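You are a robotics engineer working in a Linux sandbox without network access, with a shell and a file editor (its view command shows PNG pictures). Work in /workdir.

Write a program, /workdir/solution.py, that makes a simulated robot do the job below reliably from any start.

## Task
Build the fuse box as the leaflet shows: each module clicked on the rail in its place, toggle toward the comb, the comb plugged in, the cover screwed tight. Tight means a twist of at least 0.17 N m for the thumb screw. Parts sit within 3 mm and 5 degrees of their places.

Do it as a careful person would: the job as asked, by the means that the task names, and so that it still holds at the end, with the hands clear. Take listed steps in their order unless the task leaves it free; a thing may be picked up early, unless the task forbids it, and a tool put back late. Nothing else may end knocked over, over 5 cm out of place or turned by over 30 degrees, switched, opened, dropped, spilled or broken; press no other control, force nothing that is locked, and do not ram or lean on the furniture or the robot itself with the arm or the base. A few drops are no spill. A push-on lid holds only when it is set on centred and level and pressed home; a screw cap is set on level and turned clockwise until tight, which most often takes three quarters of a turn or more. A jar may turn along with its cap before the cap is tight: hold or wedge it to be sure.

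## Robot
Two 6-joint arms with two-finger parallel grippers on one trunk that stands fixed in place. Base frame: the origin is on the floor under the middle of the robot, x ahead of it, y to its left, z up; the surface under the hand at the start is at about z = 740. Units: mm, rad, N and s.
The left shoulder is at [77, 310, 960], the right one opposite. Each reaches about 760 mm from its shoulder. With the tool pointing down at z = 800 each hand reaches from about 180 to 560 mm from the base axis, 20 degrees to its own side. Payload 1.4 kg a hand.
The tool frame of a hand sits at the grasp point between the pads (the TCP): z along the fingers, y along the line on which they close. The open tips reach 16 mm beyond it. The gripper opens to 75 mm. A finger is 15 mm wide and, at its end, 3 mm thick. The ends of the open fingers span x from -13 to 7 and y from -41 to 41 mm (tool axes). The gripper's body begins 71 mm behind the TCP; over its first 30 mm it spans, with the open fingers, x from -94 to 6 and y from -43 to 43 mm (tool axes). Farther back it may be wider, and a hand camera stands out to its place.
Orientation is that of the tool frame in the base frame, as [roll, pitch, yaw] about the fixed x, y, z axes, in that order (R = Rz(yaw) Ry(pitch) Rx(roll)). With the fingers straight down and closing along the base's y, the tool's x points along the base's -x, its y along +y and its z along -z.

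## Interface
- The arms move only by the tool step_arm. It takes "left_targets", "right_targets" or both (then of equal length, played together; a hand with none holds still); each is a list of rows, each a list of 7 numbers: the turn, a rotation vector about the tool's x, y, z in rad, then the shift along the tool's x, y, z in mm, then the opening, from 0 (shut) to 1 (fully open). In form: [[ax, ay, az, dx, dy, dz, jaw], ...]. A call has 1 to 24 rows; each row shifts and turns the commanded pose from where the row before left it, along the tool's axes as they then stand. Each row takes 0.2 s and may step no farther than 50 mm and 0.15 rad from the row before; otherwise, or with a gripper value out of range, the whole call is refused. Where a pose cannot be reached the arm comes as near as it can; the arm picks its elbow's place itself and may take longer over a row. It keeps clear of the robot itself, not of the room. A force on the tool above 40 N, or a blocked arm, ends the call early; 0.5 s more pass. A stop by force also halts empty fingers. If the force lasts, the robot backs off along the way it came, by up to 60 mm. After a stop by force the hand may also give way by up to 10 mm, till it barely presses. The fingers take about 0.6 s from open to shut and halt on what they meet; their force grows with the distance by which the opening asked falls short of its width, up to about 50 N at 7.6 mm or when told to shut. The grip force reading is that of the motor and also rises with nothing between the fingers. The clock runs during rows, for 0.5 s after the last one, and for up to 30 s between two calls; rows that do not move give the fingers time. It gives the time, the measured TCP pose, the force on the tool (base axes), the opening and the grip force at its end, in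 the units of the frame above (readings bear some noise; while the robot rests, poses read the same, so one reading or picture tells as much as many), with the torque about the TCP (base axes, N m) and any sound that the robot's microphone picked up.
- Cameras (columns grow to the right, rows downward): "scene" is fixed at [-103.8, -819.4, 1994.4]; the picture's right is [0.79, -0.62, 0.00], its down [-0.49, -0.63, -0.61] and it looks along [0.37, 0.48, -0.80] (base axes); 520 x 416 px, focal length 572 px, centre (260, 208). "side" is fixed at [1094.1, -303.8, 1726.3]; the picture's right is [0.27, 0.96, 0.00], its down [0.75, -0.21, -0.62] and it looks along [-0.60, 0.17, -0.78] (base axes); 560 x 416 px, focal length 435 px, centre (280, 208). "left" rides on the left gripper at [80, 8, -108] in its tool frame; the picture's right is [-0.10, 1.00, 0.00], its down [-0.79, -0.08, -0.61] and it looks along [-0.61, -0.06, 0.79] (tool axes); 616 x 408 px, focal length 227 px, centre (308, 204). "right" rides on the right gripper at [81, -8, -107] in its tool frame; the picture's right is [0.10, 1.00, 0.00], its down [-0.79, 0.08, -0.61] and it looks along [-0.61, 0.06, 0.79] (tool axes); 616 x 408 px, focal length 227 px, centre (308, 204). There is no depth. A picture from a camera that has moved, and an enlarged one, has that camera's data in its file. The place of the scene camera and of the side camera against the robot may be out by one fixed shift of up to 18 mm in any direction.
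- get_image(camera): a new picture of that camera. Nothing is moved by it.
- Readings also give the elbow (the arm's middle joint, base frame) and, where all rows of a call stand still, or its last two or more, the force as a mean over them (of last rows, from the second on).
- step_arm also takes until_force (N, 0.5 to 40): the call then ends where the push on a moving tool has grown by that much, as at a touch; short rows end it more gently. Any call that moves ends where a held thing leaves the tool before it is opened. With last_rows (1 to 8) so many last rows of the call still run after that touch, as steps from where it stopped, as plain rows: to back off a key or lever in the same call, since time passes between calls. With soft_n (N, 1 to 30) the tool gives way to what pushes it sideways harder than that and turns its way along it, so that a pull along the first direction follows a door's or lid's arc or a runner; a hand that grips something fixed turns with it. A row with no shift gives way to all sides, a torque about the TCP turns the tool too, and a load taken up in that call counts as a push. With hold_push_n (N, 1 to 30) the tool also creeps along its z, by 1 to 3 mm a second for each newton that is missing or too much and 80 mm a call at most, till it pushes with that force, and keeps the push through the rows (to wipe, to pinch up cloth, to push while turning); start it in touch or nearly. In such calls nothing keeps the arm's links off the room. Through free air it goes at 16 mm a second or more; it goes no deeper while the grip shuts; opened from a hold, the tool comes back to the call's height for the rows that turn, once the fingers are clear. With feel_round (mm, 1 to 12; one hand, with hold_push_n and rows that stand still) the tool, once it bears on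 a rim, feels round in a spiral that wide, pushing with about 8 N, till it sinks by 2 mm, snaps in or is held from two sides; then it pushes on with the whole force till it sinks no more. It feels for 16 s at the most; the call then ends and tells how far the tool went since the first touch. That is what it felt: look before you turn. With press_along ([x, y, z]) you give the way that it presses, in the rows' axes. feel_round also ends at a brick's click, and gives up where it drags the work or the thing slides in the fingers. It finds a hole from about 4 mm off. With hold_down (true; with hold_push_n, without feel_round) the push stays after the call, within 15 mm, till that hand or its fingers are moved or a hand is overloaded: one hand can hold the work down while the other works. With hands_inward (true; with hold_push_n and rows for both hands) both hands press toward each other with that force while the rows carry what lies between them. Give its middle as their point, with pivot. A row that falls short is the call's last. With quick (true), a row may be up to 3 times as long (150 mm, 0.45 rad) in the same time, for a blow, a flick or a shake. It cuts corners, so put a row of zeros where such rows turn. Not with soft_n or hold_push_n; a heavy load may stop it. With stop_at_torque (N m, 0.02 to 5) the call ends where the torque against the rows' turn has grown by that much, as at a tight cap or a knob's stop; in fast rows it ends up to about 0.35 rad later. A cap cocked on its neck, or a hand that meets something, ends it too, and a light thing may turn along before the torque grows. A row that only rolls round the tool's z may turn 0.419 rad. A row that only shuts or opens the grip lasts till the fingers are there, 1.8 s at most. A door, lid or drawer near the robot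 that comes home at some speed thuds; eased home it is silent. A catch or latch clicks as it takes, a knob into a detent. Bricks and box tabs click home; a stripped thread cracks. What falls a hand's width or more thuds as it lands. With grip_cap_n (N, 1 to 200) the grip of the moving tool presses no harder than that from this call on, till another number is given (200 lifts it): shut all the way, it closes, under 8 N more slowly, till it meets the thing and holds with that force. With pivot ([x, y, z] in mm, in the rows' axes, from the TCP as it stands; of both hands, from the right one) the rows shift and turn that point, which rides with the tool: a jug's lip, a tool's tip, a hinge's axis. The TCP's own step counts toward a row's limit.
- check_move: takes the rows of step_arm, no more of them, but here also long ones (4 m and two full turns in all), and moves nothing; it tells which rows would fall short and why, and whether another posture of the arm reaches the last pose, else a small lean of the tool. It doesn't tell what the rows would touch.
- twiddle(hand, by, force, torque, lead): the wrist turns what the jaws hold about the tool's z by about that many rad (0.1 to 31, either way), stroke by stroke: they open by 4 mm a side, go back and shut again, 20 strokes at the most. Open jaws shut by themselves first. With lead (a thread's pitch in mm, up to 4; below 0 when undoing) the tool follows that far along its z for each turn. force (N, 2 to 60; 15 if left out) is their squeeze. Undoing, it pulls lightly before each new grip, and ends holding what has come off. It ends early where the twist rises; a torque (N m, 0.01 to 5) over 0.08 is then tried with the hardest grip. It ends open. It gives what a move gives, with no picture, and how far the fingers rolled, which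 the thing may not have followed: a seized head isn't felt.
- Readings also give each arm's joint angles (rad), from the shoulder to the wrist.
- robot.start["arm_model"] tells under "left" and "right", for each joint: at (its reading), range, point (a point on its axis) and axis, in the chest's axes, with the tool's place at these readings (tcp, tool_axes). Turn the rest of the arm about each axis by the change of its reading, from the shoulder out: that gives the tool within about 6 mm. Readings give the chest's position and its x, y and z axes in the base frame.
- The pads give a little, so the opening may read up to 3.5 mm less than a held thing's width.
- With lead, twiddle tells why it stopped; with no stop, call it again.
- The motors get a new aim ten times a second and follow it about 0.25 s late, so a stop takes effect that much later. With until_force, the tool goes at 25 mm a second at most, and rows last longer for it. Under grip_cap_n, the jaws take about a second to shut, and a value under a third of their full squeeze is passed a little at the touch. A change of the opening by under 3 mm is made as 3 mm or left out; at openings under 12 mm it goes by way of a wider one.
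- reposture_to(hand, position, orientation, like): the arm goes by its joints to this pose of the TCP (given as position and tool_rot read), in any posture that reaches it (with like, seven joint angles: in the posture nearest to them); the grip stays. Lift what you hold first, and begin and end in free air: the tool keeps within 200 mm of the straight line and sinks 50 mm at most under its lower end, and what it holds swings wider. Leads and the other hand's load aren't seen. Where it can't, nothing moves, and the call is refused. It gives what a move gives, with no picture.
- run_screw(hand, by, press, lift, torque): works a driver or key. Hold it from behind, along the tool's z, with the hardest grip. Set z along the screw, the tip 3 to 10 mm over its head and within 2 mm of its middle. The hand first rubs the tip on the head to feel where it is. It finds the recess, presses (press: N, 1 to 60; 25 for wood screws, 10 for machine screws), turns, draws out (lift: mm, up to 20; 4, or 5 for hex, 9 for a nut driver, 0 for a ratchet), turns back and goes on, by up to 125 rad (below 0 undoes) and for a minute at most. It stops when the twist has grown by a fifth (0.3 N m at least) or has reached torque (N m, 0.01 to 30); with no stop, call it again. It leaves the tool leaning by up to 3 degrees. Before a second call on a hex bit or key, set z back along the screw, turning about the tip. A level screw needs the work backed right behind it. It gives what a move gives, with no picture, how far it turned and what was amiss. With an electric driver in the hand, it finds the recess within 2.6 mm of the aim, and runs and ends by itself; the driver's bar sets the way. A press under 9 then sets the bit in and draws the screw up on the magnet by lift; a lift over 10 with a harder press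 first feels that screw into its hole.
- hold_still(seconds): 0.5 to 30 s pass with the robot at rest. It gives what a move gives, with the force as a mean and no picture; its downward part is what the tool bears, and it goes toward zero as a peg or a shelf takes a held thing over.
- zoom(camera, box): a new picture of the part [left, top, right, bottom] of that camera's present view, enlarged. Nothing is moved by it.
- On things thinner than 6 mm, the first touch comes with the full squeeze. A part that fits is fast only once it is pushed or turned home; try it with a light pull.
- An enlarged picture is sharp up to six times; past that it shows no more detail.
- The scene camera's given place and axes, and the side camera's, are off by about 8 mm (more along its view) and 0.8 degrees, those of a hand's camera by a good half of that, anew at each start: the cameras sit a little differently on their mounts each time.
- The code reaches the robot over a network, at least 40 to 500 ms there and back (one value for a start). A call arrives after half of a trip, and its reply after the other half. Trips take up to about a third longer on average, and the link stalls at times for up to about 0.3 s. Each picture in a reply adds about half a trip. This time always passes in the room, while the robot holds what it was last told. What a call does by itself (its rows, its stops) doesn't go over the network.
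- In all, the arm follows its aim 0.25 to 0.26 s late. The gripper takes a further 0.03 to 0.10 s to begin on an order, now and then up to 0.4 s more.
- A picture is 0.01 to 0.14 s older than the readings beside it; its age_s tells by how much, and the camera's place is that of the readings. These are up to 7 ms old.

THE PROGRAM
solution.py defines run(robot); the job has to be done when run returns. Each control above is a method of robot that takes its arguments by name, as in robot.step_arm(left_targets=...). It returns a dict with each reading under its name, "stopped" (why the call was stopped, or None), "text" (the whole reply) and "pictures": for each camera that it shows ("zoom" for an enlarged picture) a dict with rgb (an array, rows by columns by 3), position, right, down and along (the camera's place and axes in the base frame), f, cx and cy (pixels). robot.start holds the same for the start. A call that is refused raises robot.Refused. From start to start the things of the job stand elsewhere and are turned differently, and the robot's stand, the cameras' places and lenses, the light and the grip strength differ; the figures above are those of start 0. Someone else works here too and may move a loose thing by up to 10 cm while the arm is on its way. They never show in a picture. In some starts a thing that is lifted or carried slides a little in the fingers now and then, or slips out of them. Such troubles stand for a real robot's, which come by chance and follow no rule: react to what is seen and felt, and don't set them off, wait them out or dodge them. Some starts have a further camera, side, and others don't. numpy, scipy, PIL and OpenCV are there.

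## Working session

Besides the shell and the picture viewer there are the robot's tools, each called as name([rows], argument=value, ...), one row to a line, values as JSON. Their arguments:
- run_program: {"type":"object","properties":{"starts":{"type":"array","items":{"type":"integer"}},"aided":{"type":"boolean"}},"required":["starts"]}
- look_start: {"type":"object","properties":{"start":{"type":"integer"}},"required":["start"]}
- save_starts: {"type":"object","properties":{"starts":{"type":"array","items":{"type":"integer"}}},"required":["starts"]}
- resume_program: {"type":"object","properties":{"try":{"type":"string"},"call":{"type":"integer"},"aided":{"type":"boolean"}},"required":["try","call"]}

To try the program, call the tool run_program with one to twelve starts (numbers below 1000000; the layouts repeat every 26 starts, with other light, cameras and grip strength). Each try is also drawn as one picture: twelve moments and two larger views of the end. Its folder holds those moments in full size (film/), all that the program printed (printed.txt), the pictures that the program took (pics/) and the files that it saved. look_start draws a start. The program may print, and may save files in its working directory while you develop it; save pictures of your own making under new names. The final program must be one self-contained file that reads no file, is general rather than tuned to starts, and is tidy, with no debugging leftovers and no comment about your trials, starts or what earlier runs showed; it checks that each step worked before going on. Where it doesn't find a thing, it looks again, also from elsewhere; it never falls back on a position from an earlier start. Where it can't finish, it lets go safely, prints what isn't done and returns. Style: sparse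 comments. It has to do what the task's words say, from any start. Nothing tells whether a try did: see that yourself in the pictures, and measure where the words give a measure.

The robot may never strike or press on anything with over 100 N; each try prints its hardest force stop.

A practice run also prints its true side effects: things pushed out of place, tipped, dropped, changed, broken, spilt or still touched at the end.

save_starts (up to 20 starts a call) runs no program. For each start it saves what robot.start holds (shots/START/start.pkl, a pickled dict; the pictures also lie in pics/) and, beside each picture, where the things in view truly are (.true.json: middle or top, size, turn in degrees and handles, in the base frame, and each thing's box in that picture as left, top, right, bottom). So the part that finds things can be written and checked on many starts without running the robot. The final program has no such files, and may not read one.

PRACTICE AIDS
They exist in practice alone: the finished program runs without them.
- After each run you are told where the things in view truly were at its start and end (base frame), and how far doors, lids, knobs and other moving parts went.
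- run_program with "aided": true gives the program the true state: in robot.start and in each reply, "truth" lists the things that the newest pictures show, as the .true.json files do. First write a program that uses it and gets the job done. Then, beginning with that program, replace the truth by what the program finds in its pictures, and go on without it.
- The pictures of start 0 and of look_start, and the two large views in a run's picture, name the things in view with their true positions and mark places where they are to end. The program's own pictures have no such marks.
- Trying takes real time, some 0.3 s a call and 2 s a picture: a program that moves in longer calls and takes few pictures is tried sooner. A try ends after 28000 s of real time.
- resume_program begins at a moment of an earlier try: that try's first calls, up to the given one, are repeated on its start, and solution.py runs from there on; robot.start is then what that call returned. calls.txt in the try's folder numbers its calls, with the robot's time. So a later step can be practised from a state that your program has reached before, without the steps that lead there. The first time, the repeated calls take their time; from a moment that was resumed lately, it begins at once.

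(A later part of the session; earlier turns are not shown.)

```bash
cd /workdir/w/src; cat d_fit.py
```

```text
from b_shape import *

# ---------------------------------------------------------------- pictures and model fitting

class Guess:
    """A pose under estimation, with its prior. Without a spread it is held fixed."""

    def __init__(self, T, mm=None, deg=None, about=(0, 0, 0)):
        self.T, self.prior, self.about = T.copy(), T.copy(), np.array(about, float)
        self.weight = None
        if mm is not None:
            spread = np.concatenate([np.broadcast_to(mm, 3), np.broadcast_to(deg, 3) * DEG])
            self.weight = np.diag(1 / spread ** 2)

    def centre(self):
        return apply(self.T, self.about)

    def offset(self):
        return np.concatenate([self.centre() - apply(self.prior, self.about), rotvec(self.T[:3, :3] @ self.prior[:3, :3].T)])

    def nudge(self, d):
        self.T = shift(*d[:3]) @ turn(d[3:], self.centre()) @ self.T


def camera_pose(picture):
    R = np.column_stack([picture["right"], picture["down"], picture["along"]]).astype(float)
    u, _, vt = np.linalg.svd(R)
    return pose(picture["position"], u @ vt)


def find_blobs(image, paint):
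    u, v, top = chroma(image)
    if paint in ("black", "white"):
        small = cv2.resize(image, None, fx=0.25, fy=0.25, interpolation=cv2.INTER_AREA).clip(0, 255).astype(np.uint8)
        around = cv2.resize(cv2.medianBlur(small, 41), image.shape[1::-1]).astype(np.float32) + 10
        if paint == "black":
            masks = [(top < share * around.max(axis=2)) & (v < tint) for share, tint in ((0.6, 0.12), (0.8, 0.02))]
        else:
            masks = [(image[..., 2] > share * around[..., 2]) & (np.hypot(u, v) < 0.13) for share in (1.0, 1.3)]
    else:
        pu, pv = PAINTS[paint][:2]
        size = math.hypot(pu, pv)
        share, off = (u * pu + v * pv) / size ** 2, np.abs(u * pv - v * pu) / size
        masks = [(share > least) & (off < 0.04 + 0.14 * share) & (top > 45) for least in (0.55, 0.75)]
    found = []
    for mask in masks:
        mask = cv2.morphologyEx(mask.astype(np.uint8), cv2.MORPH_CLOSE, np.ones((3, 3)))
        _, _, stats, middles = cv2.connectedComponentsWithStats(cv2.morphologyEx(mask, cv2.MORPH_OPEN, np.ones((2, 2))))
        found += [(2 * middle, 4.0 * area) for middle, area in zip(middles[1:], stats[1:, 4]) if area > 10]
    return found


class View:
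    """A picture with the estimate of the pose that it was taken from."""

    def __init__(self, picture, eye, gains=1.0):
        self.f, self.c = float(picture["f"]), np.array([picture["cx"], picture["cy"]]) - 0.5
        self.rgb = np.asarray(picture["rgb"])
        self.size = np.array(self.rgb.shape[1::-1])
        self.eye, self.riders = eye, []
        self.balance(gains)

    def balance(self, gains):
        self.gains, self._levels, self._blobs = np.float32(gains), [], {}

    def blobs(self, paint):
        """Patches of a paint: the middle and the area of each, in pixels."""
        if paint not in self._blobs:
            self._blobs[paint] = find_blobs(self.level(1).astype(np.float32), paint)
        return self._blobs[paint]

    def level(self, k):
        if not self._levels:
            raw = self.rgb.astype(np.float32)
            glare = np.clip((raw.min(axis=2, keepdims=True) - 215) / 30, 0, 1)
            raw *= self.gains + glare * (1 - self.gains)
            self._levels.append(cv2.convertScaleAbs(cv2.GaussianBlur(raw, (0, 0), 0.6)))
        while len(self._levels) <= k:
            self._levels.append(cv2.pyrDown(self._levels[-1]))
        return self._levels[k]

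    def sample(self, uv, k=0):
        flat = (uv / 2 ** k).reshape(len(uv), -1, 2).astype(np.float32)
        out = cv2.remap(self.level(k), flat, None, cv2.INTER_LINEAR, borderMode=cv2.BORDER_REPLICATE)
        return out.reshape(*uv.shape[:-1], 3).astype(np.float32)

    def pixels(self, local):
        return local[..., :2] / np.maximum(local[..., 2:], 1e-3) * self.f + self.c

    def project(self, points):
        return self.pixels(apply(inv(self.eye.T), points))

    def rays(self, uv):
        uv = np.asarray(uv, float)
        return np.concatenate([(uv - self.c) / self.f, np.ones((*uv.shape[:-1], 1))], axis=-1)

    def on_level(self, uv, height):
        d = self.rays(uv) @ self.eye.T[:3, :3].T
        return self.eye.T[:3, 3] + d * (height - self.eye.T[2, 3]) / np.minimum(d[..., 2:], -1e-3)

    def scale(self, point):
        """Pixels per mm at a point."""
        return self.f / max(apply(inv(self.eye.T), point)[2], 40.0)

    def inside(self, uv, border=3):
        return np.all((uv > border) & (uv < self.size - 1 - border), axis=-1)

    def hidden(self, local, others):
        """Which points (camera frame) lie behind other shapes."""
        out = np.zeros(len(local), bool)
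        if not len(local):
            return out
        C = inv(self.eye.T)
        directions = local / np.linalg.norm(local, axis=1, keepdims=True)
        for shape, T, swell in self.riders + [(s, C @ T, w) for s, T, w in others]:
            middle = apply(T, shape.middle)
            reach, radius = np.linalg.norm(middle), shape.radius + 2 * swell
            near = ~out
            if reach > radius:
                near &= directions @ middle > math.sqrt(reach ** 2 - radius ** 2)
            if near.any():
                back = inv(T)
                out[near] = shape.bulk.cast(back[:3, 3], local[near] @ back[:3, :3].T, swell) > 1
        return out


class Outline:
    """The points of a shape's edges that a view should show, with the paints on both sides."""

    def __init__(self, view, shape, T, others=(), k=0, most=260):
        M = inv(view.eye.T) @ T
        back = inv(M)
        eye = back[:3, 3]
        a, b, n1, n2 = np.moveaxis(shape.edges, 1, 0)
        front1, front2 = np.sum((eye - a) * n1, axis=1) > 0, np.sum((eye - a) * n2, axis=1) > 0
        smooth = np.sum(n1 * n2, axis=1) > 0.7
        index = np.flatnonzero(np.where(smooth, front1 ^ front2, front1 | front2))
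        a, b = a[index], b[index]
        depth = np.maximum(apply(M, (a + b) / 2)[:, 2], 90)
        length = np.linalg.norm((b - a) @ M[:2, :3].T, axis=1) * view.f / depth
        ends = np.cumsum(length)
        at = np.arange(0.5, ends[-1], max(3.0 * 2 ** k, ends[-1] / (30 * most)))
        which = np.searchsorted(ends, at)
        share = 1 - (ends[which] - at) / length[which]
        points = a[which] + share[:, None] * (b - a)[which]
        local = apply(M, points)
        keep = np.flatnonzero((local[:, 2] > 30) & view.inside(view.pixels(local)))
        self.wanted = 0
        if len(keep):
            keep = keep[np.linspace(0, len(keep) - 1, min(len(keep), int(2.2 * most))).astype(int)]
            keep = keep[shape.cast(eye, points[keep] - eye) < 1 + 0.35 / local[keep, 2]]
            self.wanted = len(keep)
            keep = keep[~view.hidden(local[keep], others)]
        self.count = 0
        if not len(keep):
            return
        uv = view.pixels(local[keep])
        along = view.pixels(local[keep] + 1e-3 * (b - a)[which[keep]] @ M[:3, :3].T) - uv
        normal = along[:, ::-1] * [1, -1] / (np.linalg.norm(along, axis=1, keepdims=True) + 1e-12)
        side = 2.0 * 2 ** k * normal
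        _, paint, faces = shape.cast(eye, view.rays(np.vstack([uv - side, uv + side])) @ back[:3, :3].T, faces=True)
        paint, faces = paint.reshape(2, -1), faces.reshape(2, -1, 3)
        same = paint[0] == paint[1]
        good = ~same | ((np.sum(faces[0] * faces[1], axis=1) < 0.75) & (paint[0] >= 0))
        self.shown = len(keep) / self.wanted
        keep = keep[good]
        self.count = len(keep)
        self.points, self.uv, self.normal, self.paint = points[keep], uv[good], normal[good], paint[:, good]
        self.edge, self.share = index[which[keep]], share[keep]
        lit = (faces[1] - faces[0])[good] @ T[2, :3]
        self.lighter = np.where(same[good] & (np.abs(lit) > 0.6), np.sign(lit), 0)
        black = (self.paint == PAINT["black"]).astype(int)
        self.lighter = np.where(same[good], self.lighter, black[0] - black[1])

    def measure(self, view, k, reach):
        """Edges found along each normal: their offsets in pixels and how well each fits."""
        step = 2 ** k
        s = np.arange(-reach - 2, reach + 3) * step
        line = self.uv[:, None] + s[None, :, None] * self.normal[:, None]
        along = 1.3 * step * (self.normal[:, ::-1] * [1, -1])[:, None]
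        before, on, after = view.sample(line - along, k), view.sample(line, k), view.sample(line + along, k)
        colour = (before + on + after) / 3
        rise = colour[:, 2:] - colour[:, :-2]
        noise = 5 + 0.045 * colour[:, 1:-1].mean(axis=2)
        across = np.sqrt(np.mean(rise ** 2, axis=2) + 2 * np.var(rise, axis=2))
        lengthwise = np.sqrt(np.mean((after - before)[:, 2:-2] ** 2, axis=2))
        left, mid, right = across[:, :-2], across[:, 1:-1], across[:, 2:]
        self.offsets = s[2:-2] + step * np.clip(0.5 * (left - right) / np.minimum(left - 2 * mid + right, -1e-3), -0.5, 0.5)
        fit = ((mid >= left) & (mid > right)) * mid ** 2 / (mid ** 2 + noise[:, 1:-1] ** 2 + 2 * lengthwise ** 2)
        fit *= np.where(rise[:, 1:-1].sum(axis=2) * self.lighter[:, None] < 0, 0.35, 1.0)
        sides = colour[:, :-4], colour[:, 4:]
        for own, other in ((0, 1), (1, 0)):
            paint = np.where(self.paint[own] < 0, ANY, self.paint[own])[:, None]
            fit *= 0.2 + 0.8 * likeness(sides[own], paint)
            tinted = (self.paint[other] != self.paint[own])[:, None] & (PAINT_TABLE[paint, 2] > 0)
            fit *= np.where(tinted, 1 - 0.5 * likeness(sides[other], paint), 1.0)
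        self.fits = fit * view.inside(line[:, 2:-2], 1)

    def score(self, width=1.2):
        return float(np.max(self.fits * np.exp(-0.5 * (self.offsets / width) ** 2), axis=1).mean())


def edge_slopes(view, outline, world):
    """Change of each edge offset (pixels) with a shift of its point in the base frame."""
    local = apply(inv(view.eye.T), world)
    n = outline.normal
    slope = np.column_stack([n, -np.sum(n * local[:, :2], axis=1) / local[:, 2]]) * view.f / local[:, 2:]
    return slope @ view.eye.T[:3, :3].T


def fit(sights, mm, least=0.0):
    """Adjusts the poses of shapes and cameras so that model edges meet picture edges.

    sights: (view, shape, guess, shapes in the way); mm: how far off the edges may be at first."""
    free = list({id(g): g for view, _, guess, _ in sights for g in (guess, view.eye) if g.weight is not None}.values())
    column = {id(g): slice(6 * i, 6 * i + 6) for i, g in enumerate(free)}
    scales = [view.scale(apply(guess.T, shape.middle)) for view, shape, guess, _ in sights]
    information = np.zeros((6 * len(free),) * 2)
    while True:
        last = mm * max(scales) < 3.5 or mm <= least
        terms = []
        for (view, shape, guess, others), scale in zip(sights, scales):
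            pixels = max(mm * scale, 2.0)
            k = int(np.clip(math.ceil(math.log2(pixels / 9)), 0, 2))
            outline = Outline(view, shape, guess.T, others, k, 260 + 4 * len(shape.solids))
            if outline.count < 4:
                continue
            outline.measure(view, k, min(14, math.ceil(pixels / 2 ** k) + 1))
            world = apply(guess.T, outline.points)
            slope = edge_slopes(view, outline, world)
            J = np.zeros((outline.count, 6 * len(free)))
            for g, sign in ((guess, 1), (view.eye, -1)):
                if g.weight is not None:
                    J[:, column[id(g)]] = sign * np.hstack([slope, np.cross(world - g.centre(), slope)])
            terms.append((outline, J, pixels, 2 ** k))
        prior, pull = np.zeros_like(information), np.zeros(6 * len(free))
        for g in free:
            prior[column[id(g)], column[id(g)]] = g.weight
            pull[column[id(g)]] = -g.weight @ g.offset()
        d = np.zeros(6 * len(free))
        for share in (0.6, 0.6, 0.45, 0.45, 0.33, 0.33, 0.25, 0.25):
            information, target = prior.copy(), pull.copy()
            for outline, J, pixels, step in terms:
                width = max(share * pixels, 0.6 * step)
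                w = outline.fits * np.exp(-0.5 * ((outline.offsets - (J @ d)[:, None]) / width) ** 2)
                total = w.sum(axis=1) + 1e-9
                weight = total / (total + 0.2) / (2 * width + 0.3) ** 2
                information += J.T @ (J * weight[:, None])
                target += J.T @ (weight * (w * outline.offsets).sum(axis=1) / total)
            d = np.linalg.solve(information, target)
        for g in free:
            g.nudge(d[column[id(g)]])
        if last:
            break
        mm *= 0.45
    if free:
        covariance = np.linalg.inv(information)
        for g in free:
            g.covariance = covariance[column[id(g)], column[id(g)]]


def agreement(view, shape, T, others=()):
    """How well a view shows a shape at a pose (0 to 1), and on how many edge points that rests."""
    outline = Outline(view, shape, T, others)
    if outline.count < 6:
        return 0.0, 0
    outline.measure(view, 0, 3)
    return outline.score(max(1.1, 0.35 * view.scale(apply(T, shape.middle)))), outline.count


class Finder:
    """Slides shapes over a picture, to find poses that are too far off for fitting."""

    BINS = 8

    def __init__(self, view, shape, middle, mm):
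        scale = view.scale(middle)
        self.view, self.shape, self.mm = view, shape, mm
        self.k = k = int(np.clip(round(math.log2(scale * np.clip(max(shape.radius / 24, mm / 25), 0.9, 4.5))), 0, 3))
        image, pad = view.level(k), (1.5 * shape.radius + mm) * scale / 2 ** k + 8
        centre, size = view.project(middle) / 2 ** k, np.array(image.shape[1::-1])
        self.corner = np.clip(centre - pad, 0, size - 8).astype(int)
        (left, top), (right, bottom) = self.corner, np.clip(centre + pad, self.corner + 8, size).astype(int)
        self.image = image[top:bottom, left:right].astype(np.float32)
        gx, gy = cv2.Sobel(self.image, -1, 1, 0, scale=0.25), cv2.Sobel(self.image, -1, 0, 1, scale=0.25)
        xx, yy, xy = (gx * gx).mean(axis=2), (gy * gy).mean(axis=2), (gx * gy).mean(axis=2)
        power = xx + yy + (8 + 0.06 * self.image.mean(axis=2)) ** 2
        self.edges = []
        for a in np.arange(self.BINS) * math.pi / self.BINS:
            c, s = math.cos(a), math.sin(a)
            response = ((c * c * xx + s * s * yy + 2 * c * s * xy) / power) ** 3
            self.edges.append(cv2.GaussianBlur(response.astype(np.float32), (0, 0), 0.9))
        self.paints = {}

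    def paint_map(self, paint):
        if paint not in self.paints:
            self.paints[paint] = likeness(self.image, np.array(paint)).astype(np.float32)
        return self.paints[paint]

    @staticmethod
    def gather(image, uv, reach, blank):
        """Sum of an image over points, for every shift within reach."""
        low, high = uv.min(axis=0) - reach, uv.max(axis=0) + reach + 1
        M = np.float32([[1, 0, -low[0]], [0, 1, -low[1]]])
        part = cv2.warpAffine(image, M, tuple(int(v) for v in high - low), flags=cv2.INTER_NEAREST, borderValue=blank)
        windows = np.lib.stride_tricks.sliding_window_view(part, (2 * reach + 1,) * 2)
        at = uv - low - reach
        return windows[at[:, 1], at[:, 0]].sum(axis=0)

    def slide(self, T, others=()):
        """The best score for shifts of a pose on its level, and the pose that gives it."""
        view, shape, step = self.view, self.shape, 2 ** self.k
        outline = Outline(view, shape, T, others, self.k, most=130)
        if outline.count < 8:
            return 0.0, T
        middle = apply(T, shape.middle)
        reach = int(min(60, self.mm * view.scale(middle) / step + 1))
        uv = outline.uv / step - self.corner
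        bins = np.round(np.arctan2(outline.normal[:, 1], outline.normal[:, 0]) / math.pi * self.BINS).astype(int) % self.BINS
        cells = np.round(uv).astype(int)
        edges = sum(self.gather(self.edges[b], cells[bins == b], reach, 0.15) for b in np.unique(bins)) / outline.count
        paints = outline.paint.ravel()
        sides = np.round(np.vstack([uv - 2 * outline.normal, uv + 2 * outline.normal])).astype(int)
        opposite = outline.paint[::-1].ravel()
        colour, total = 0.0, 1e-9
        for paint in np.unique(paints[(paints >= 0) & (paints != ANY)]):
            own, beside = paints == paint, (opposite == paint) & (paints < 0)
            weight = math.sqrt(own.sum())
            agree = self.gather(self.paint_map(paint), sides[own], reach, 0.3) / own.sum()
            if beside.any():
                agree = agree - 0.5 * self.gather(self.paint_map(paint), sides[beside], reach, 0.3) / own.sum()
            colour, total = colour + weight * agree, total + weight
        score = edges * (0.25 + np.maximum(colour / total, 0))
        row, col = np.unravel_index(score.argmax(), score.shape)
        moved = view.on_level(view.project(middle) + (np.array([col, row]) - reach) * step, middle[2])
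        return float(score[row, col]), shift(*moved - middle) @ T
```

```bash
cd /workdir/w/src; cat e_arm.py
```

```text
from d_fit import *
from c_models import *

# ---------------------------------------------------------------- arms

def pose_error(goal, T):
    return np.concatenate([goal[:3, 3] - T[:3, 3], rotvec(goal[:3, :3] @ T[:3, :3].T)])


class Trouble(Exception):
    """A step did not work."""


class Arm:
    """One arm. Its joints are soft and stick, so motor aims lead the wanted angles by the learnt friction."""

    SLACK = np.array([4.0, 1.6, 0.3, 0.6, 2.1, 1.2]) / 1000
    SCATTER = np.array([1.0, 2.5, 6.0, 3.0, 2.0, 2.0]) / 1000
    LEAD = np.array([[-6, -31, -20, -18, -14, -14], [6, 26, 17, 16, 15, 14]]) / 1000
    STIFFNESS = np.array([80.0, 80.0, 80.0, 40.0, 10.0, 10.0])
    CHOICES = [np.flatnonzero(c) for c in itertools.product((0, 1), repeat=6)][1:]

    def __init__(self, robot, name):
        self.robot, self.name, self.sign = robot, name, 1 if name == "left" else -1
        start = robot.start
        self.kin = Kinematics(start["arm_model"][name], np.array(start["chest position"]))
        self.offset, self.slack = np.zeros(6), np.zeros(6)
        self.lead = self.LEAD.copy()
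        self.part = self.grasp = self.pinch = self.motors = None
        self.held_width, self.heard = 0.0, ""
        self.read(start)
        self.aim, self.jaw = self.motors.copy(), self.width
        picture = start["pictures"][name]
        self.lens, self.frame = picture["f"], np.array(np.shape(picture["rgb"])[1::-1], float)
        self.mount = self.told_mount = inv(self.kin.forward(self.motors)) @ camera_pose(picture)
        self.gains = np.ones(3)

    def read(self, reply):
        n = self.name
        told = pose(reply[n + "_position"], Rotation.from_euler("xyz", reply[n + "_tool_rot"]).as_matrix())
        self.update(told, self.kin.angles(reply[n + "_joint angles"]))
        self.reply, self.width = reply, float(reply[n + "_grip_width"])
        self.heard += "".join(line for line in reply.get("text", "").splitlines() if line.startswith("heard"))
        self.force = np.array(reply.get(n + "_mean force") or reply[n + "_ft_force"], float)

    def update(self, told, q):
        w = np.repeat([1 / 0.2, 1000], 3)
        J = self.kin.jacobian(q) * w[:, None]
        q = q + np.linalg.solve(J.T @ J + 1e6 * np.eye(6), J.T @ (w * pose_error(told, self.kin.forward(q))))
        if self.motors is not None:
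            self.slack = np.clip(self.slack - (q - self.motors), -self.SLACK, self.SLACK)
        self.motors = q

    def resync(self, aim):
        """Gives the motors a known aim, since the sum of many rows drifts and a stop changes it."""
        T = self.kin.forward(aim)
        try:
            self.read(self.robot.reposture_to(hand=self.name, position=T[:3, 3].tolist(), like=self.kin.readings(aim),
                                              orientation=Rotation.from_matrix(T[:3, :3]).as_euler("xyz").tolist()))
        except self.robot.Refused as why:
            print("resync refused", why)
        self.aim = aim

    def look(self, points=None, border=12.0, most=4.0):
        """A picture from the hand camera, enlarged to just hold the given points."""
        box = None
        if points is not None:
            local = apply(inv(self.T @ self.mount), points)
            local[:, 2] = np.maximum(local[:, 2], 40)
            uv, pad = local[:, :2] / local[:, 2:] * self.lens + self.frame / 2, border * self.lens / local[:, 2:]
            low, high = np.maximum((uv - pad).min(axis=0), 0), np.minimum((uv + pad).max(axis=0), self.frame)
            share = max(((high - low) / self.frame).max(), 1 / most)
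            if share < 0.9:
                corner = np.clip((low + high - share * self.frame) / 2, 0, (1 - share) * self.frame)
                box = [*corner, *(corner + share * self.frame)]
        return self.view(self.picture(box))

    def scan(self):
        """The upper two thirds of the hand camera's view, pieced together from enlarged pictures."""
        w, h = self.frame / 3
        tiles = [[self.picture([x * w, y * h, (x + 1) * w, (y + 1) * h]) for x in range(3)] for y in range(2)]
        return self.view(dict(tiles[0][0], rgb=np.vstack([np.hstack([tile["rgb"] for tile in row]) for row in tiles])))

    def picture(self, box=None):
        if box is None:
            picture = self.robot.get_image(camera=self.name)["pictures"][self.name]
        else:
            picture = self.robot.zoom(camera=self.name, box=[float(v) for v in box])["pictures"]["zoom"]
        told = camera_pose(picture)
        self.told_mount = blend(self.told_mount, inv(self.kin.forward(self.motors)) @ told, 0.3)
        self.update(told @ inv(self.told_mount), self.motors)
        return picture

    def view(self, picture):
        view = View(picture, Guess(self.T @ self.mount), self.gains)
        view.arm, view.joints = self, self.motors + self.slack
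        view.riders = [(shape, inv(self.mount), 1.2) for shape in (fingers(self.width), PALM)]
        return view

    def aim_view(self, view):
        """Brings an earlier view up to the present calibration."""
        view.eye.T = self.kin.forward(view.joints + self.offset) @ self.mount

    @property
    def q(self):
        return self.motors + self.offset + self.slack

    @property
    def T(self):
        return self.kin.forward(self.q)

    def send(self, aims, still=0, **options):
        """Plays motor aims, one row or more for each. Returns why the robot stopped them, if it did."""
        rows, ends, at = [], [], self.aim
        before = self.kin.forward(at)
        for aim in list(aims) + [aims[-1] if len(aims) else at] * still:
            aim = self.kin.clamp(aim)
            mm, rad = gap(before, self.kin.forward(aim))
            parts = max(1, math.ceil(max(mm / 45, rad / 0.135)))
            for k in range(1, parts + 1):
                ends.append(at + (aim - at) * k / parts)
                T = self.kin.forward(ends[-1])
                step = inv(before) @ T
                rows.append([float(v) for v in (*rotvec(step), *step[:3, 3], min(1.0, max(0.0, self.jaw / 75)))])
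                before = T
            at = aim
        for k in range(0, len(rows), 24):
            reply = self.robot.step_arm(**{self.name + "_targets": rows[k:k + 24]}, **options)
            self.aim = ends[min(k + 24, len(rows)) - 1]
            self.read(reply)
            if reply["stopped"]:
                print("STOP", self.name, reply["stopped"])
                self.resync(self.motors)
                return reply["stopped"]
        return None

    def aim_for(self, q, way):
        """Motor aims that bring the joints to q, coming the given ways; a joint with no way rests."""
        lead = np.where(way > 0, self.lead[1], np.where(way < 0, self.lead[0], self.lead.mean(axis=0)))
        return q - self.offset + np.where(way == 0, -self.slack, way * self.SLACK) + lead + self.bearing(q)

    def strain(self, q, force):
        """How far the motor aims must lead for the tool to give a force."""
        return self.kin.jacobian(q)[:3].T @ force / self.STIFFNESS / 800

    def bearing(self, q):
        return self.strain(q, self.part.weight * Z) if self.part else 0.0

    def learn(self, way, before, rate):
        lag, moved = self.aim - self.motors - self.bearing(self.q), (self.motors - before) * way > 0.0015
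        for j in np.flatnonzero(way):
            k = int(way[j] > 0)
            change = lag[j] - self.lead[k, j]
            if moved[j] or change * way[j] > 0:
                change = rate * np.clip(change, -0.015, 0.015) if moved[j] else np.clip(change, -0.005, 0.005)
                self.lead[:, j] += change * np.where(np.arange(2) == k, 1.0, 0.3)
        self.lead = np.clip(self.lead, self.LEAD - 0.014, self.LEAD + 0.014)

    def follow(self, path, free=True, **options):
        """Runs through joint angles, one row each."""
        here, way, aims, before = self.q, np.zeros(6), [], self.motors
        for k, q in enumerate(path):
            ahead = path[min(k + 2, len(path) - 1)] - here
            turned = np.where(np.abs(ahead) > 0.002, np.sign(ahead), way)
            if not aims:
                aims.append(self.aim_for(here, turned))
            way, here = turned, q
            aims.append(self.aim_for(q, way))
        stop = self.send(aims, still=1, **options)
        if free and not stop:
            self.learn(way, before, 0.4)
        return stop

    def trim(self, goal, weights, point):
        """One small step toward a pose, by the joints that do it most surely."""
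        T = self.T
        error = pose_error(goal @ shift(*point), T @ shift(*point)) * weights
        J = self.kin.jacobian(self.q)
        J[:3] += np.cross(J[3:].T, T[:3, :3] @ point).T
        J *= weights[:, None]
        doubt = np.sum(J * J, axis=0) * self.SCATTER ** 2
        best, step = error @ error, np.zeros(6)
        for joints in self.CHOICES:
            A = J[:, joints]
            d = np.linalg.solve(A.T @ A + 400 * np.eye(len(joints)), A.T @ error)
            cost = np.sum((error - A @ d) ** 2) + doubt[joints].sum()
            if cost < best:
                best, step = cost, np.zeros(6)
                step[joints] = d
        if not step.any():
            return False
        way, before = np.sign(step), self.motors
        self.send([self.aim_for(self.q, way), self.aim_for(self.q + step, way)], still=1)
        self.learn(way, before, 0.7)
        return True

    def settle(self, goal, across=0.7, height=1.2, deg=0.8, point=(0, 0, 0), tries=5):
        """Trims the pose until a point on the tool is within the tolerances."""
        weights, point = 1 / np.array([across, across, height] + [deg * DEG] * 3), np.array(point, float)
        for _ in range(tries):
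            if np.abs(pose_error(goal @ shift(*point), self.T @ shift(*point)) * weights).max() < 1:
                return True
            if gap(goal, self.T)[0] > 16 or not self.trim(goal, weights, point):
                break
        return False

    def arc(self, mm):
        """The motion that raises the tool by the shoulder alone."""
        points, axes, _ = self.kin.chain(self.q)
        return turn(axes[1] * mm / self.kin.jacobian(self.q)[2, 1], points[1])

    def dip(self, mm):
        """Lowers the tool on that arc, which the friction of the other joints cannot spoil."""
        step = -mm / self.kin.jacobian(self.q)[2, 1] * np.eye(6)[1]
        return self.send([self.aim_for(self.q + share * step, np.sign(step)) for share in (0, 0.5, 1)], still=1)

    def line(self, goal, mm=25.0, start=None):
        start = self.T if start is None else start
        far, angle = gap(start, goal)
        n = max(1, math.ceil(max(far / mm, angle / (mm * 0.004))))
        return [self.kin.reach(blend(start, goal, k / n), self.offset) for k in range(1, n + 1)]

    def slide(self, goal, mm=25.0, **options):
        return self.follow(self.line(goal, mm), **options)

    def push(self, force, base):
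        """Leans on something with a force (base axes), on top of the given motor aims."""
        return self.send([base + self.strain(self.q, force)], still=2)

    def relax(self):
        self.send([self.aim_for(self.q, np.zeros(6))], still=1)

    def grip(self, width, **options):
        self.jaw = width
        return self.send([self.aim], **options)

    def find_mount(self):
        """Finds where the camera sits from the outline of the fingers at two openings."""
        mount = self.mount
        hand, shots = Guess(np.eye(4), 5, 0.45, mount[:3, 3]), []
        for width in (75, 25):
            self.grip(width)
            view = View(self.picture(np.array([1, 1, 2, 2]) / 3 * np.tile(self.frame, 2)), Guess(mount))
            shots.append((view, fingers(self.width), hand, [(PALM, shift(3, 0, 16), 0)]))
        fit(shots, 14)
        fit(shots, 3)
        self.mount = inv(hand.T) @ mount
```

```bash
cd /workdir/w/src; cat f_scene.py
```

```text
from e_arm import *

# ---------------------------------------------------------------- what is where

class Thing:
    """mark: a paint that gives it away, where that lies, and its least and greatest area;
    rests: the ways it can lie, as turns about x and y, likeliest first; spins: its symmetry about z;
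    twin: the axis of a half turn after which it looks much the same; goal: its place in the box."""

    def __init__(self, name, shape, mark=None, rests=((0, 0),), spins=1, twin=None, goal=None, weight=0.0):
        self.name, self.shape, self.mark, self.goal, self.weight = name, shape, mark, goal, weight
        self.rests = [rot(X * a * DEG) @ rot(Y * b * DEG) for a, b in rests]
        self.spins = [turn(Z * 2 * math.pi * k / spins) for k in range(spins)]
        self.twin = None if twin is None else turn(twin * math.pi, shape.middle)
        self.T, self.seated, self.lost, self.shunned = None, False, False, []

    def turns(self, rest):
        """Distinct orientations in one way of lying, a few millimetres apart."""
        full = 2 * math.pi / (len(self.spins) if abs(rest[2, 2]) > 0.99 else 1)
        steps = math.ceil(full / max(7 * DEG, min(30 * DEG, 9 / self.shape.radius)))
        return [rot(Z * full * k / steps) @ rest for k in range(steps)]

    @property
    def middle(self):
        return apply(self.T, self.shape.middle)

    def resting(self, R, xy, level=TABLE):
        middle = R @ self.shape.middle
        return pose((xy[0] - middle[0], xy[1] - middle[1], level - (self.shape.corners @ R[2]).min()), R)

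    def reversal(self, view, T, others=()):
        """How much darker a view is where the part's black pieces would be if it were turned round."""
        if self.twin is None:
            return 0.0
        uv = view.project(apply(T, self.shape.corners))
        grid = np.stack(np.meshgrid(*np.linspace(uv.min(axis=0), uv.max(axis=0), 48).T), axis=-1).reshape(-1, 2)
        grid = grid[view.inside(grid)]
        if not len(grid):
            return 0.0
        rays, black = view.rays(grid), []
        for U in (T, T @ self.twin):
            back = inv(U) @ view.eye.T
            depth, paint, _ = self.shape.cast(back[:3, 3], rays @ back[:3, :3].T, faces=True)
            black.append((paint == PAINT["black"]) & ~view.hidden(rays / np.maximum(depth, 1e-4)[:, None], others))
        light = view.sample(grid[:, None])[:, 0].max(axis=1) + 15
        own, turned = light[black[0] & ~black[1]], light[black[1] & ~black[0]]
        if min(len(own), len(turned)) < 4:
            return 0.0
        return math.log(np.median(own) / np.median(turned)) * min(1.0, min(len(own), len(turned)) / 25)

    def is_reversed(self, view, T, others=()):
        evidence = self.reversal(view, T, others)
        if evidence: print("reversal", self.name, evidence)
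        return evidence > 0.3

    def flattened(self, T):
        """The pose turned to lie flat, if it nearly does."""
        up = max((R[2] @ S[:3, :3] for R in self.rests for S in self.spins), key=lambda v: v @ T[2, :3])
        if angle_between(up, T[2, :3]) > 11 * DEG:
            return None
        return turn(rotvec(swing(T[:3, :3] @ up, Z)), apply(T, self.shape.middle)) @ T


class Calibration:
    """Kalman filter over the joint offsets and camera tilts of both arms, with the box as the landmark."""

    SPREAD = np.array([15, 30, 30, 40, 30, 40, 6, 6, 6]) / 1000
    JITTER = np.array([1.5, 1.5, 2.0, 2.0, 2.0, 2.0]) / 1000

    def __init__(self, arms, box):
        self.arms, self.box = arms, box
        self.P = np.diag(np.concatenate([self.SPREAD, self.SPREAD, [0, 0, 0]]) ** 2)
        self.forget_box()

    def forget_box(self):
        self.P[18:], self.P[:, 18:] = 0, 0
        self.P[18:, 18:] = np.diag([80, 80, 0.5]) ** 2

    def slopes(self, view, point):
        """How a point that is fixed to the camera moves with each unknown of its arm."""
        places, axes, T = view.arm.kin.chain(view.joints + view.arm.offset)
        places, axes = np.vstack([places] + [T[:3, 3]] * 3), np.vstack([axes, T[:3, :3].T])
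        return np.vstack([np.cross(axes, point - places).T, axes.T])

    def doubt(self, view, point):
        own = 9 * self.arms.index(view.arm)
        J = self.slopes(view, point)[:3]
        return math.sqrt(np.trace(J @ self.P[own:own + 9, own:own + 9] @ J.T))

    def correct(self, view, seen):
        """Takes in where a view shows the box. Returns how surprising that was."""
        arm, box, own = view.arm, self.box, 9 * self.arms.index(view.arm)
        relative, about = inv(view.eye.T) @ seen.T, shift(*seen.about)
        self.P[own:own + 6, own:own + 6] += np.eye(6) * 0.0005 ** 2
        offset, mount, place, d = arm.offset, arm.mount, box.T, np.zeros(21)
        for k in range(3):
            T = view.eye.T @ relative @ about
            J, H = self.slopes(view, T[:3, 3]), np.zeros((6, 21))
            H[:, own:own + 9], H[[0, 1, 5], [18, 19, 20]] = -J, 1
            noise = seen.covariance + (J[:, :6] * self.JITTER ** 2) @ J[:, :6].T + np.diag([0.4] * 3 + [0.003] * 3) ** 2
            error = pose_error(T, box.T @ about) + H @ d
            S = np.linalg.inv(H @ self.P @ H.T + noise)
            surprise = math.sqrt(error @ S @ error / 6)
            if k == 0 and surprise > 3.5:
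                self.forget_box()
                S = np.linalg.inv(H @ self.P @ H.T + noise)
                if error @ S @ error / 6 > 16:
                    return surprise
            gain = self.P @ H.T @ S
            d = gain @ error
            arm.offset, arm.mount = offset + d[own:own + 6], turn(d[own + 6:own + 9]) @ mount
            box.T = shift(d[18], d[19]) @ turn(Z * d[20], apply(place, seen.about)) @ place
            arm.aim_view(view)
        other, d = self.arms[1 - own // 9], d[9 - own:18 - own]
        other.offset, other.mount = other.offset + d[:6], turn(d[6:]) @ other.mount
        self.P = self.P - gain @ H @ self.P
        self.P = (self.P + self.P.T) / 2
        return surprise


def levelled(T):
    return pose((*T[:2, 3], TABLE), rot(Z * heading(T[:3, 0])))


def shifted_guesses(view, shape, T, mm, turns, others):
    """Poses near T, best first, that a coarse search over shifts and turns suggests."""
    middle = apply(T, shape.middle)
    finder = Finder(view, shape, middle, mm)
    found = [finder.slide(turn(Z * deg * DEG, middle) @ T, others) for deg in turns]
    return [T for _, T in sorted(found, key=lambda f: -f[0])]


class Scene:
    def __init__(self, robot):
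        self.arms = [Arm(robot, "left"), Arm(robot, "right")]
        self.box = Thing("box", BOX)
        self.boards = [Thing("breaker board", BREAKER_BOARD), Thing("cover board", COVER_BOARD)]
        self.bars = [Thing(c + " bar", BARS[c], (c, (0, 0, 18), 250, 3200), ((0, 0), (90, 0), (180, 0), (0, 90)), 2, X,
                           shift(e * SOCKET_X, SOCKET_Y, FLOOR)) for c, e in (("blue", -1), ("green", 1))]
        sides, ends = ((0, 90), (0, -90)), ((90, 0), (-90, 0))
        self.module = Thing("earth leakage module", MODULE, ("white", (0, 0, 32), 1200, 11000), sides + ((0, 0),) + ends,
                            twin=Z, goal=shift(-3 * PITCH, RAIL_Y, SEAT), weight=1.5)
        self.breakers = [Thing(c + " breaker", BREAKERS[c], (c, (0, 0, 66), 100, 2200), ((0, 0),) + sides + ends,
                               twin=Z, goal=shift((k - 1.5) * PITCH, RAIL_Y, SEAT), weight=0.8) for k, c in enumerate(RATINGS)]
        self.comb = Thing("comb", COMB, ("black", (0, -10, 17), 350, 3800), ((90, 0), (0, 0), (-133, 0), (35, 0)),
                          goal=shift(PITCH / 2, RAIL_Y + PIN_Y, SEAT + SHOULDER - PIN))
        self.cover = Thing("cover", COVER, ("yellow", (-85, 56, COVER_TOP), 70, 600),
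                           goal=shift(0, 0, POST_TOP + 3 - COVER_TOP), weight=2.0)
        self.screws = [Thing("thumb screw", SCREW, ("black", (0, 0, 24), 170, 1000), ((0, 0), (180, 0), (90, 0)), 12,
                             goal=shift(e * POST_X, 0, POST_TOP + 3 - SHAFT)) for e in (-1, 1)]
        self.parts = self.bars + [self.module] + self.breakers + [self.comb, self.cover] + self.screws
        self.things = [self.box] + self.boards + self.parts
        self.calibration = Calibration(self.arms, self.box)
        self.assembly = BOX

    def place_of(self, thing):
        for arm in self.arms:
            if arm.part is thing:
                return arm.T @ arm.grasp
        return self.box.T @ thing.goal if thing.seated else thing.T

    def solids(self, without=(), swell=0.0):
        known = [t for t in self.things if t not in without and self.place_of(t) is not None]
        return [(t.shape, self.place_of(t), swell) for t in known] + [(TRUNK, np.eye(4), swell)]

    def seat(self, thing, seated=True):
        """Counts a part as belonging to the box, by which the box is then seen too."""
        thing.seated = seated
        self.assembly = Shape(BOX.solids + [s.moved(t.goal) for t in self.parts if t.seated for s in t.shape.solids])

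    def loose(self, swell, without=()):
        return self.solids([self.box, *without] + [t for t in self.parts if t.seated], swell)

    def fit_box(self, view, T, mm, others):
        for reach in (mm, 4):
            guess = Guess(T, 20, 5, BOX.middle)
            fit([(view, self.assembly, guess, others)], reach)
            T = guess.T
        score, count = agreement(view, self.assembly, T, others)
        return score * (count > 60), guess

    def see_box(self, view, mm=6.0):
        """Fits the box in a view and updates the calibration. Returns the box's pose as that view shows it."""
        box, others = self.box, self.loose(2.0)
        best, seen = 0.0, None
        for mm in (max(mm, min(60, 2.5 * self.calibration.doubt(view, box.middle))), 45):
            tries = shifted_guesses(view, self.assembly, box.T, mm, (0, -4, 4), others)[:2] + [box.T] if mm > 9 else [box.T]
            best, seen = max([(best, seen)] + [self.fit_box(view, T, min(mm, 12), others) for T in tries], key=lambda f: f[0])
            if best > 0.47:
                break
        if best < 0.35:
            print("box not seen", best)
            return None
        relative = inv(view.eye.T) @ seen.T
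        before = pose_error(seen.T, box.T)
        surprise = self.calibration.correct(view, seen)
        print("box", view.arm.name, round(best, 2), "off", before[:3], before[3:] * 1000, "surprise", round(surprise, 1))
        return view.eye.T @ relative

    def ground(self, points):
        """The height of the table or the board under each point."""
        floor = np.full(len(points), TABLE)
        for board in self.boards:
            if board.T is not None:
                floor[np.all(np.abs(apply(inv(board.T), points)[:, :2]) < board.shape.high[:2] - 2, axis=1)] = TABLE + BOARD
        return floor

    def put_on_ground(self, thing):
        points = apply(thing.T, thing.shape.skin)
        sunk = (self.ground(points) - points[:, 2]).max()
        if abs(sunk) < 6:
            thing.T = shift(z=sunk) @ thing.T

    def dropped(self, thing, T, eye):
        """The pose moved along the line of sight until it rests on the table or a board."""
        ray, moved = apply(T, thing.shape.middle) - eye, T
        for _ in range(2):
            points = apply(moved, thing.shape.skin)
            floor = self.ground(points) if thing in self.parts else TABLE
            moved = shift(*ray * (floor - points[:, 2]).max() / min(ray[2], -20)) @ moved
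        return moved if abs(moved[2, 3] - T[2, 3]) < 18 else T

    def fit_resting(self, view, thing, T, mm, others):
        """Fits a thing that may lean, and takes it to lie flat unless that fits worse."""
        shape, eye, score = thing.shape, view.eye.T[:3, 3], 0.0
        if thing in self.parts:
            free = Guess(self.dropped(thing, T, eye), (15, 15, 4), (5, 5, 12), shape.middle)
            fit([(view, shape, free, others)], mm)
            score, T, mm = agreement(view, shape, free.T, others)[0], free.T, 3
        flat = thing.flattened(T)
        if flat is not None:
            bound = Guess(self.dropped(thing, flat, eye), (15, 15, 2.5), (0.6, 0.6, 12), shape.middle)
            fit([(view, shape, bound, others)], mm)
            flat_score = agreement(view, shape, bound.T, others)[0]
            if flat_score > score - 0.04:
                return flat_score, bound.T
        return score, T

    def fit_leaning(self, view, thing, T, others):
        """Fits a part closely; where it shows poorly, also tries whether it leans on an edge."""
        found = [self.fit_resting(view, thing, T, 3, others)]
        if found[0][0] < 0.55 and thing in self.parts and np.ptp(self.ground(apply(T, thing.shape.corners))) > 0:
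            for axis in T[:3, :3].T[np.abs(T[2, :3]) < 0.7]:
                for deg in (-13, 13):
                    score, leaning = self.fit_resting(view, thing, turn(axis * deg * DEG, apply(T, thing.shape.middle)) @ T, 5, others)
                    found.append((score - 0.04, leaning))
        return max(found, key=lambda f: f[0])

    def track(self, view, thing, mm=6.0):
        """Corrects the pose of a resting thing. Returns how well the view shows it there."""
        others = self.solids([thing], 1.0)
        tries = [thing.T] + (shifted_guesses(view, thing.shape, thing.T, mm, (0, -10, 10), others)[:2] if mm > 6 else [])
        score, T = max((self.fit_resting(view, thing, T, min(mm, 5), others) for T in tries), key=lambda f: f[0])
        score, T = self.fit_leaning(view, thing, T, others)
        if thing.is_reversed(view, T, others):
            score, T = self.fit_resting(view, thing, T @ thing.twin, 3, others)
        print("track", thing.name, round(score, 2), pose_error(T, thing.T)[:3], "z", round(apply(T, thing.shape.corners)[:, 2].min(), 1))
        if score > 0.3:
            thing.T = T
        return score

    def see_held(self, view):
        """Corrects the pose of the part in the fingers. Returns how well the view shows it there."""
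        arm = view.arm
        shape, own, others = arm.part.shape, copy.copy(view), [(self.assembly, inv(arm.T) @ self.box.T, 0.0)]
        own.eye = Guess(arm.mount)
        before = agreement(own, shape, arm.grasp, others)[0]
        found = [(before + 0.035, arm.grasp)]
        for mm in (3, 8):
            T = arm.grasp
            for reach in (mm, 2):
                guess = Guess(T, (mm, 0.7, mm), (1.5, 1.5 * mm, 1.5), apply(inv(T), (0, 0, 6)))
                fit([(own, shape, guess, others)], reach)
                T = guess.T
            found.append((agreement(own, shape, T, others)[0] - mm / 500, T))
        score, T = max(found, key=lambda f: f[0])
        print("held", arm.part.name, before, score, pose_error(T, arm.grasp) * [1, 1, 1, 57, 57, 57])
        if score > 0.28:
            arm.grasp = T
        return score

    def see_offered(self, view, giver, T, mm):
        """Fits the part that the other hand holds out. Returns the score and the pose."""
        shape, M = giver.part.shape, T @ inv(giver.grasp)
        hand = [(fingers(giver.width), M, 1.5), (PALM, M, 2.0)]
        found = []
        for guess in [T] + (shifted_guesses(view, shape, T, mm, (0,), hand) if mm > 6 else []):
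            for reach in (min(mm, 8), 3):
                free = Guess(guess, 6, 2.5, shape.middle)
                fit([(view, shape, free, hand)], reach)
                guess, M = free.T, free.T @ inv(giver.grasp)
                hand = [(fingers(giver.width), M, 1.5), (PALM, M, 2.0)]
            found.append((agreement(view, shape, guess, hand)[0], guess))
        score, seen = max(found, key=lambda f: f[0])
        print("offered", round(score, 2), pose_error(seen, T) * [1, 1, 1, 57, 57, 57])
        return score, seen

    def search(self, view, thing, uv, mm, others, rests):
        """For each way of lying, the best pose of a thing whose mark shows at a pixel, with its score."""
        shape, point, tries = thing.shape, thing.mark[1], []
        finder = Finder(view, shape, view.on_level(uv, TABLE + point[2]), mm)
        for rank, rest in enumerate(rests):
            for R in thing.turns(rest):
                T = thing.resting(R, (0, 0), TABLE + 6 * (thing in self.parts))
                mark = apply(T, point)
                score, T = finder.slide(shift(*view.on_level(uv, mark[2]) - mark) @ T, others)
                tries.append((score, rank, T))
        tries.sort(key=lambda t: -t[0])
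        found = []
        for rank in range(len(rests)):
            own = [T for score, r, T in tries if r == rank and score > max(0.04, (0.75 if rank else 0.55) * tries[0][0])]
            fits = [self.fit_resting(view, thing, T, np.clip(shape.radius / 8, 3, 14), others) for T in own[:2 if rank else 4]]
            for _, T in sorted(fits, key=lambda f: -f[0])[:1 if rank else 2]:
                score, T = self.fit_resting(view, thing, T, 3, others)
                if 0.2 < score < 0.45:
                    score, T = self.fit_leaning(view, thing, T, others)
                found.append((score, 0.04 * min(rank, 2), T))
        return found

    def sightings(self, views, thing, others):
        """Patches that may be a thing's mark and that no known thing accounts for, the best seen first."""
        paint, point, least, most = thing.mark
        known = [(s, T, 3.0) for s, T, _ in others if s not in (BREAKER_BOARD, COVER_BOARD)]
        out = []
        for view in views:
            for uv, area in view.blobs(paint):
                p = view.on_level(uv, TABLE + 6 + point[2])
                scale, ray = view.scale(p), unit(p - view.eye.T[:3, 3])
                if not (150 < p[0] < 800 and abs(p[1]) < 740 and least < area / scale ** 2 < most):
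                    continue
                if view.inside(uv) and not view.hidden(1.5 * apply(inv(view.eye.T), [p]), known)[0]:
                    rim = view.project(p + min(thing.shape.radius, 110) * np.array([X, -X, Y, -Y, 0.5 * Z, 0 * Z]))
                    shown = view.inside(rim) & ~view.hidden(view.rays(rim) * 400, [])
                    out.append((min(scale, 2.4) * ray[2] ** 2 * shown.mean() ** 2, view, uv, p))
        return sorted(out, key=lambda s: -s[0])

    @staticmethod
    def shown_at(view, thing, others, T=None):
        """The pose of a thing as one view shows it."""
        guess = Guess(thing.T if T is None else T, (5, 5, 3), 0.8, thing.shape.middle)
        fit([(view, thing.shape, guess, others)], 7)
        return guess.T

    def support(self, views, thing, T, others):
        """How well all views together bear out a pose."""
        total, weight = 0.0, 0.35
        for view in views:
            outline = Outline(view, thing.shape, T, others)
            if outline.count > 15:
                score, count = agreement(view, thing.shape, self.shown_at(view, thing, others, T), others)
                share = min(1.0, count / 120) * min(1.0, view.scale(T[:3, 3]) / 1.7) * outline.shown
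                share *= view.inside(view.project(apply(T, thing.shape.skin))).mean()
                total, weight = total + share * score, weight + share
        return total / weight

    def detect(self, views, thing, rests=None):
        """Finds a part in any of the views. Returns how well they show it."""
        others, best, tried = self.solids([thing], 1.0), (0.0, None), []
        for _, view, uv, p in self.sightings(views, thing, others)[:16]:
            near = [v for v, q in tried if np.linalg.norm(p - q) < 32]
            if view in near or len(near) > 2:
                continue
            tried.append((view, p))
            found = self.search(view, thing, uv, 16, others, rests or thing.rests)
            top = max((score for score, _, _ in found), default=0)
            for score, penalty, T in found:
                if score > max(0.28, top - 0.1) and clearance([(thing.shape, shift(z=4) @ T)], others) > -5:
                    best = max(best, (self.support(views, thing, T, others) - penalty, T), key=lambda f: f[0])
            if best[0] > 0.42:
                break
        if best[0] > 0.2:
            thing.T = best[1]
            if thing.twin is not None and sum(thing.reversal(view, self.shown_at(view, thing, others), others) for view in views) > 0.1:
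                thing.T = thing.T @ thing.twin
        print("detect", thing.name, round(best[0], 2), len(tried))
        return best[0]

    def sweep(self, views, thing, near, facing, others):
        """The likeliest poses, view by view, of a large thing that stands on the table near a place."""
        near = np.array([*near[:2], TABLE + BOARD])
        for view in views:
            if view.inside(view.project(near), -100):
                finder = Finder(view, thing.shape, near, 50)
                tries = [finder.slide(thing.resting(rot(Z * (facing + deg * DEG)), near[:2] + (x, y)), others)
                         for x, y, deg in itertools.product((-80, 0, 80), (-80, 0, 80), range(-20, 21, 5))]
                for _, T in sorted(tries, key=lambda f: -f[0])[:4]:
                    yield view, T

    def detect_box(self, views):
        best = 0.35
        for near in itertools.product((620, 400), (0, -200, 200)):
            for view, T in self.sweep(views, self.box, near, -math.pi / 2, []):
                score, guess = self.fit_box(view, T, 14, [])
                if score > best:
                    best, self.box.T = score, levelled(guess.T)
            if self.box.T is not None:
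                break
        print("detect box", round(best, 2))

    def detect_board(self, views, board, near):
        others = self.solids([board], 1.0)
        found = [self.fit_resting(view, board, self.fit_resting(view, board, T, 14, others)[1], 5, others)
                 for view, T in self.sweep(views, board, near, heading(self.box.T[:3, 0]), others)]
        found = [(self.support(views, board, T, others), T) for _, T in sorted(found, key=lambda f: -f[0])[:6]]
        score, T = max(found, key=lambda f: f[0], default=(0, None))
        if score > 0.15:
            board.T = levelled(T)
        print("detect", board.name, round(score, 2))

    def refine(self, views, thing):
        """Fits a known part anew in the view that shows it best."""
        others = self.solids([thing], 1.0)
        self.track(max(views, key=lambda v: Outline(v, thing.shape, thing.T, others, most=2000).count), thing)

    def balance(self, views):
        """Takes the colour cast out of each camera, by the white floor of the box."""
        floor = apply(self.box.T, list(itertools.product(range(-95, 96, 5), (-60, -50, -40, 15, 22), [FLOOR])))
        for arm in self.arms:
            own, colours = [v for v in views if v.arm is arm], [np.zeros((0, 3))]
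            for view in own:
                uv = view.project(floor)
                uv = uv[view.inside(uv) & ~view.hidden(apply(inv(view.eye.T), floor), [])].astype(int)
                colours.append(view.rgb[uv[:, 1], uv[:, 0]])
            colours = np.vstack(colours)
            colours = colours[colours.max(axis=1) < 240]
            if len(colours) > 40:
                white = np.median(colours, axis=0)
                arm.gains = np.array([0.96, 1.005, 1.035]) * white.mean() / white
            for view in own:
                view.balance(arm.gains)

    def calibrate(self, views):
        for view in views:
            view.arm.aim_view(view)
            if view.inside(view.project(self.box.middle), -50):
                self.see_box(view, 15)
        for view in views:
            view.arm.aim_view(view)

    def detect_all(self, views):
        """Looks for everything that is not yet known."""
        tall = [t for t in [self.cover] + self.breakers if t.T is None]
        for thing in tall:
            self.detect(views, thing, thing.rests[:1])
        for board, on_it in zip(self.boards, (self.breakers, [self.cover])):
            middles = [t.middle for t in on_it if t.T is not None]
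            if board.T is None and middles:
                self.detect_board(views, board, np.mean(middles, axis=0) + 50 * (Y if len(on_it) == 1 else X))
        for thing in tall:
            if thing.T is not None:
                self.refine(views, thing)
        for thing in self.parts:
            if thing.T is None:
                self.detect(views, thing, thing.rests[:2] if thing in self.bars else None)
```

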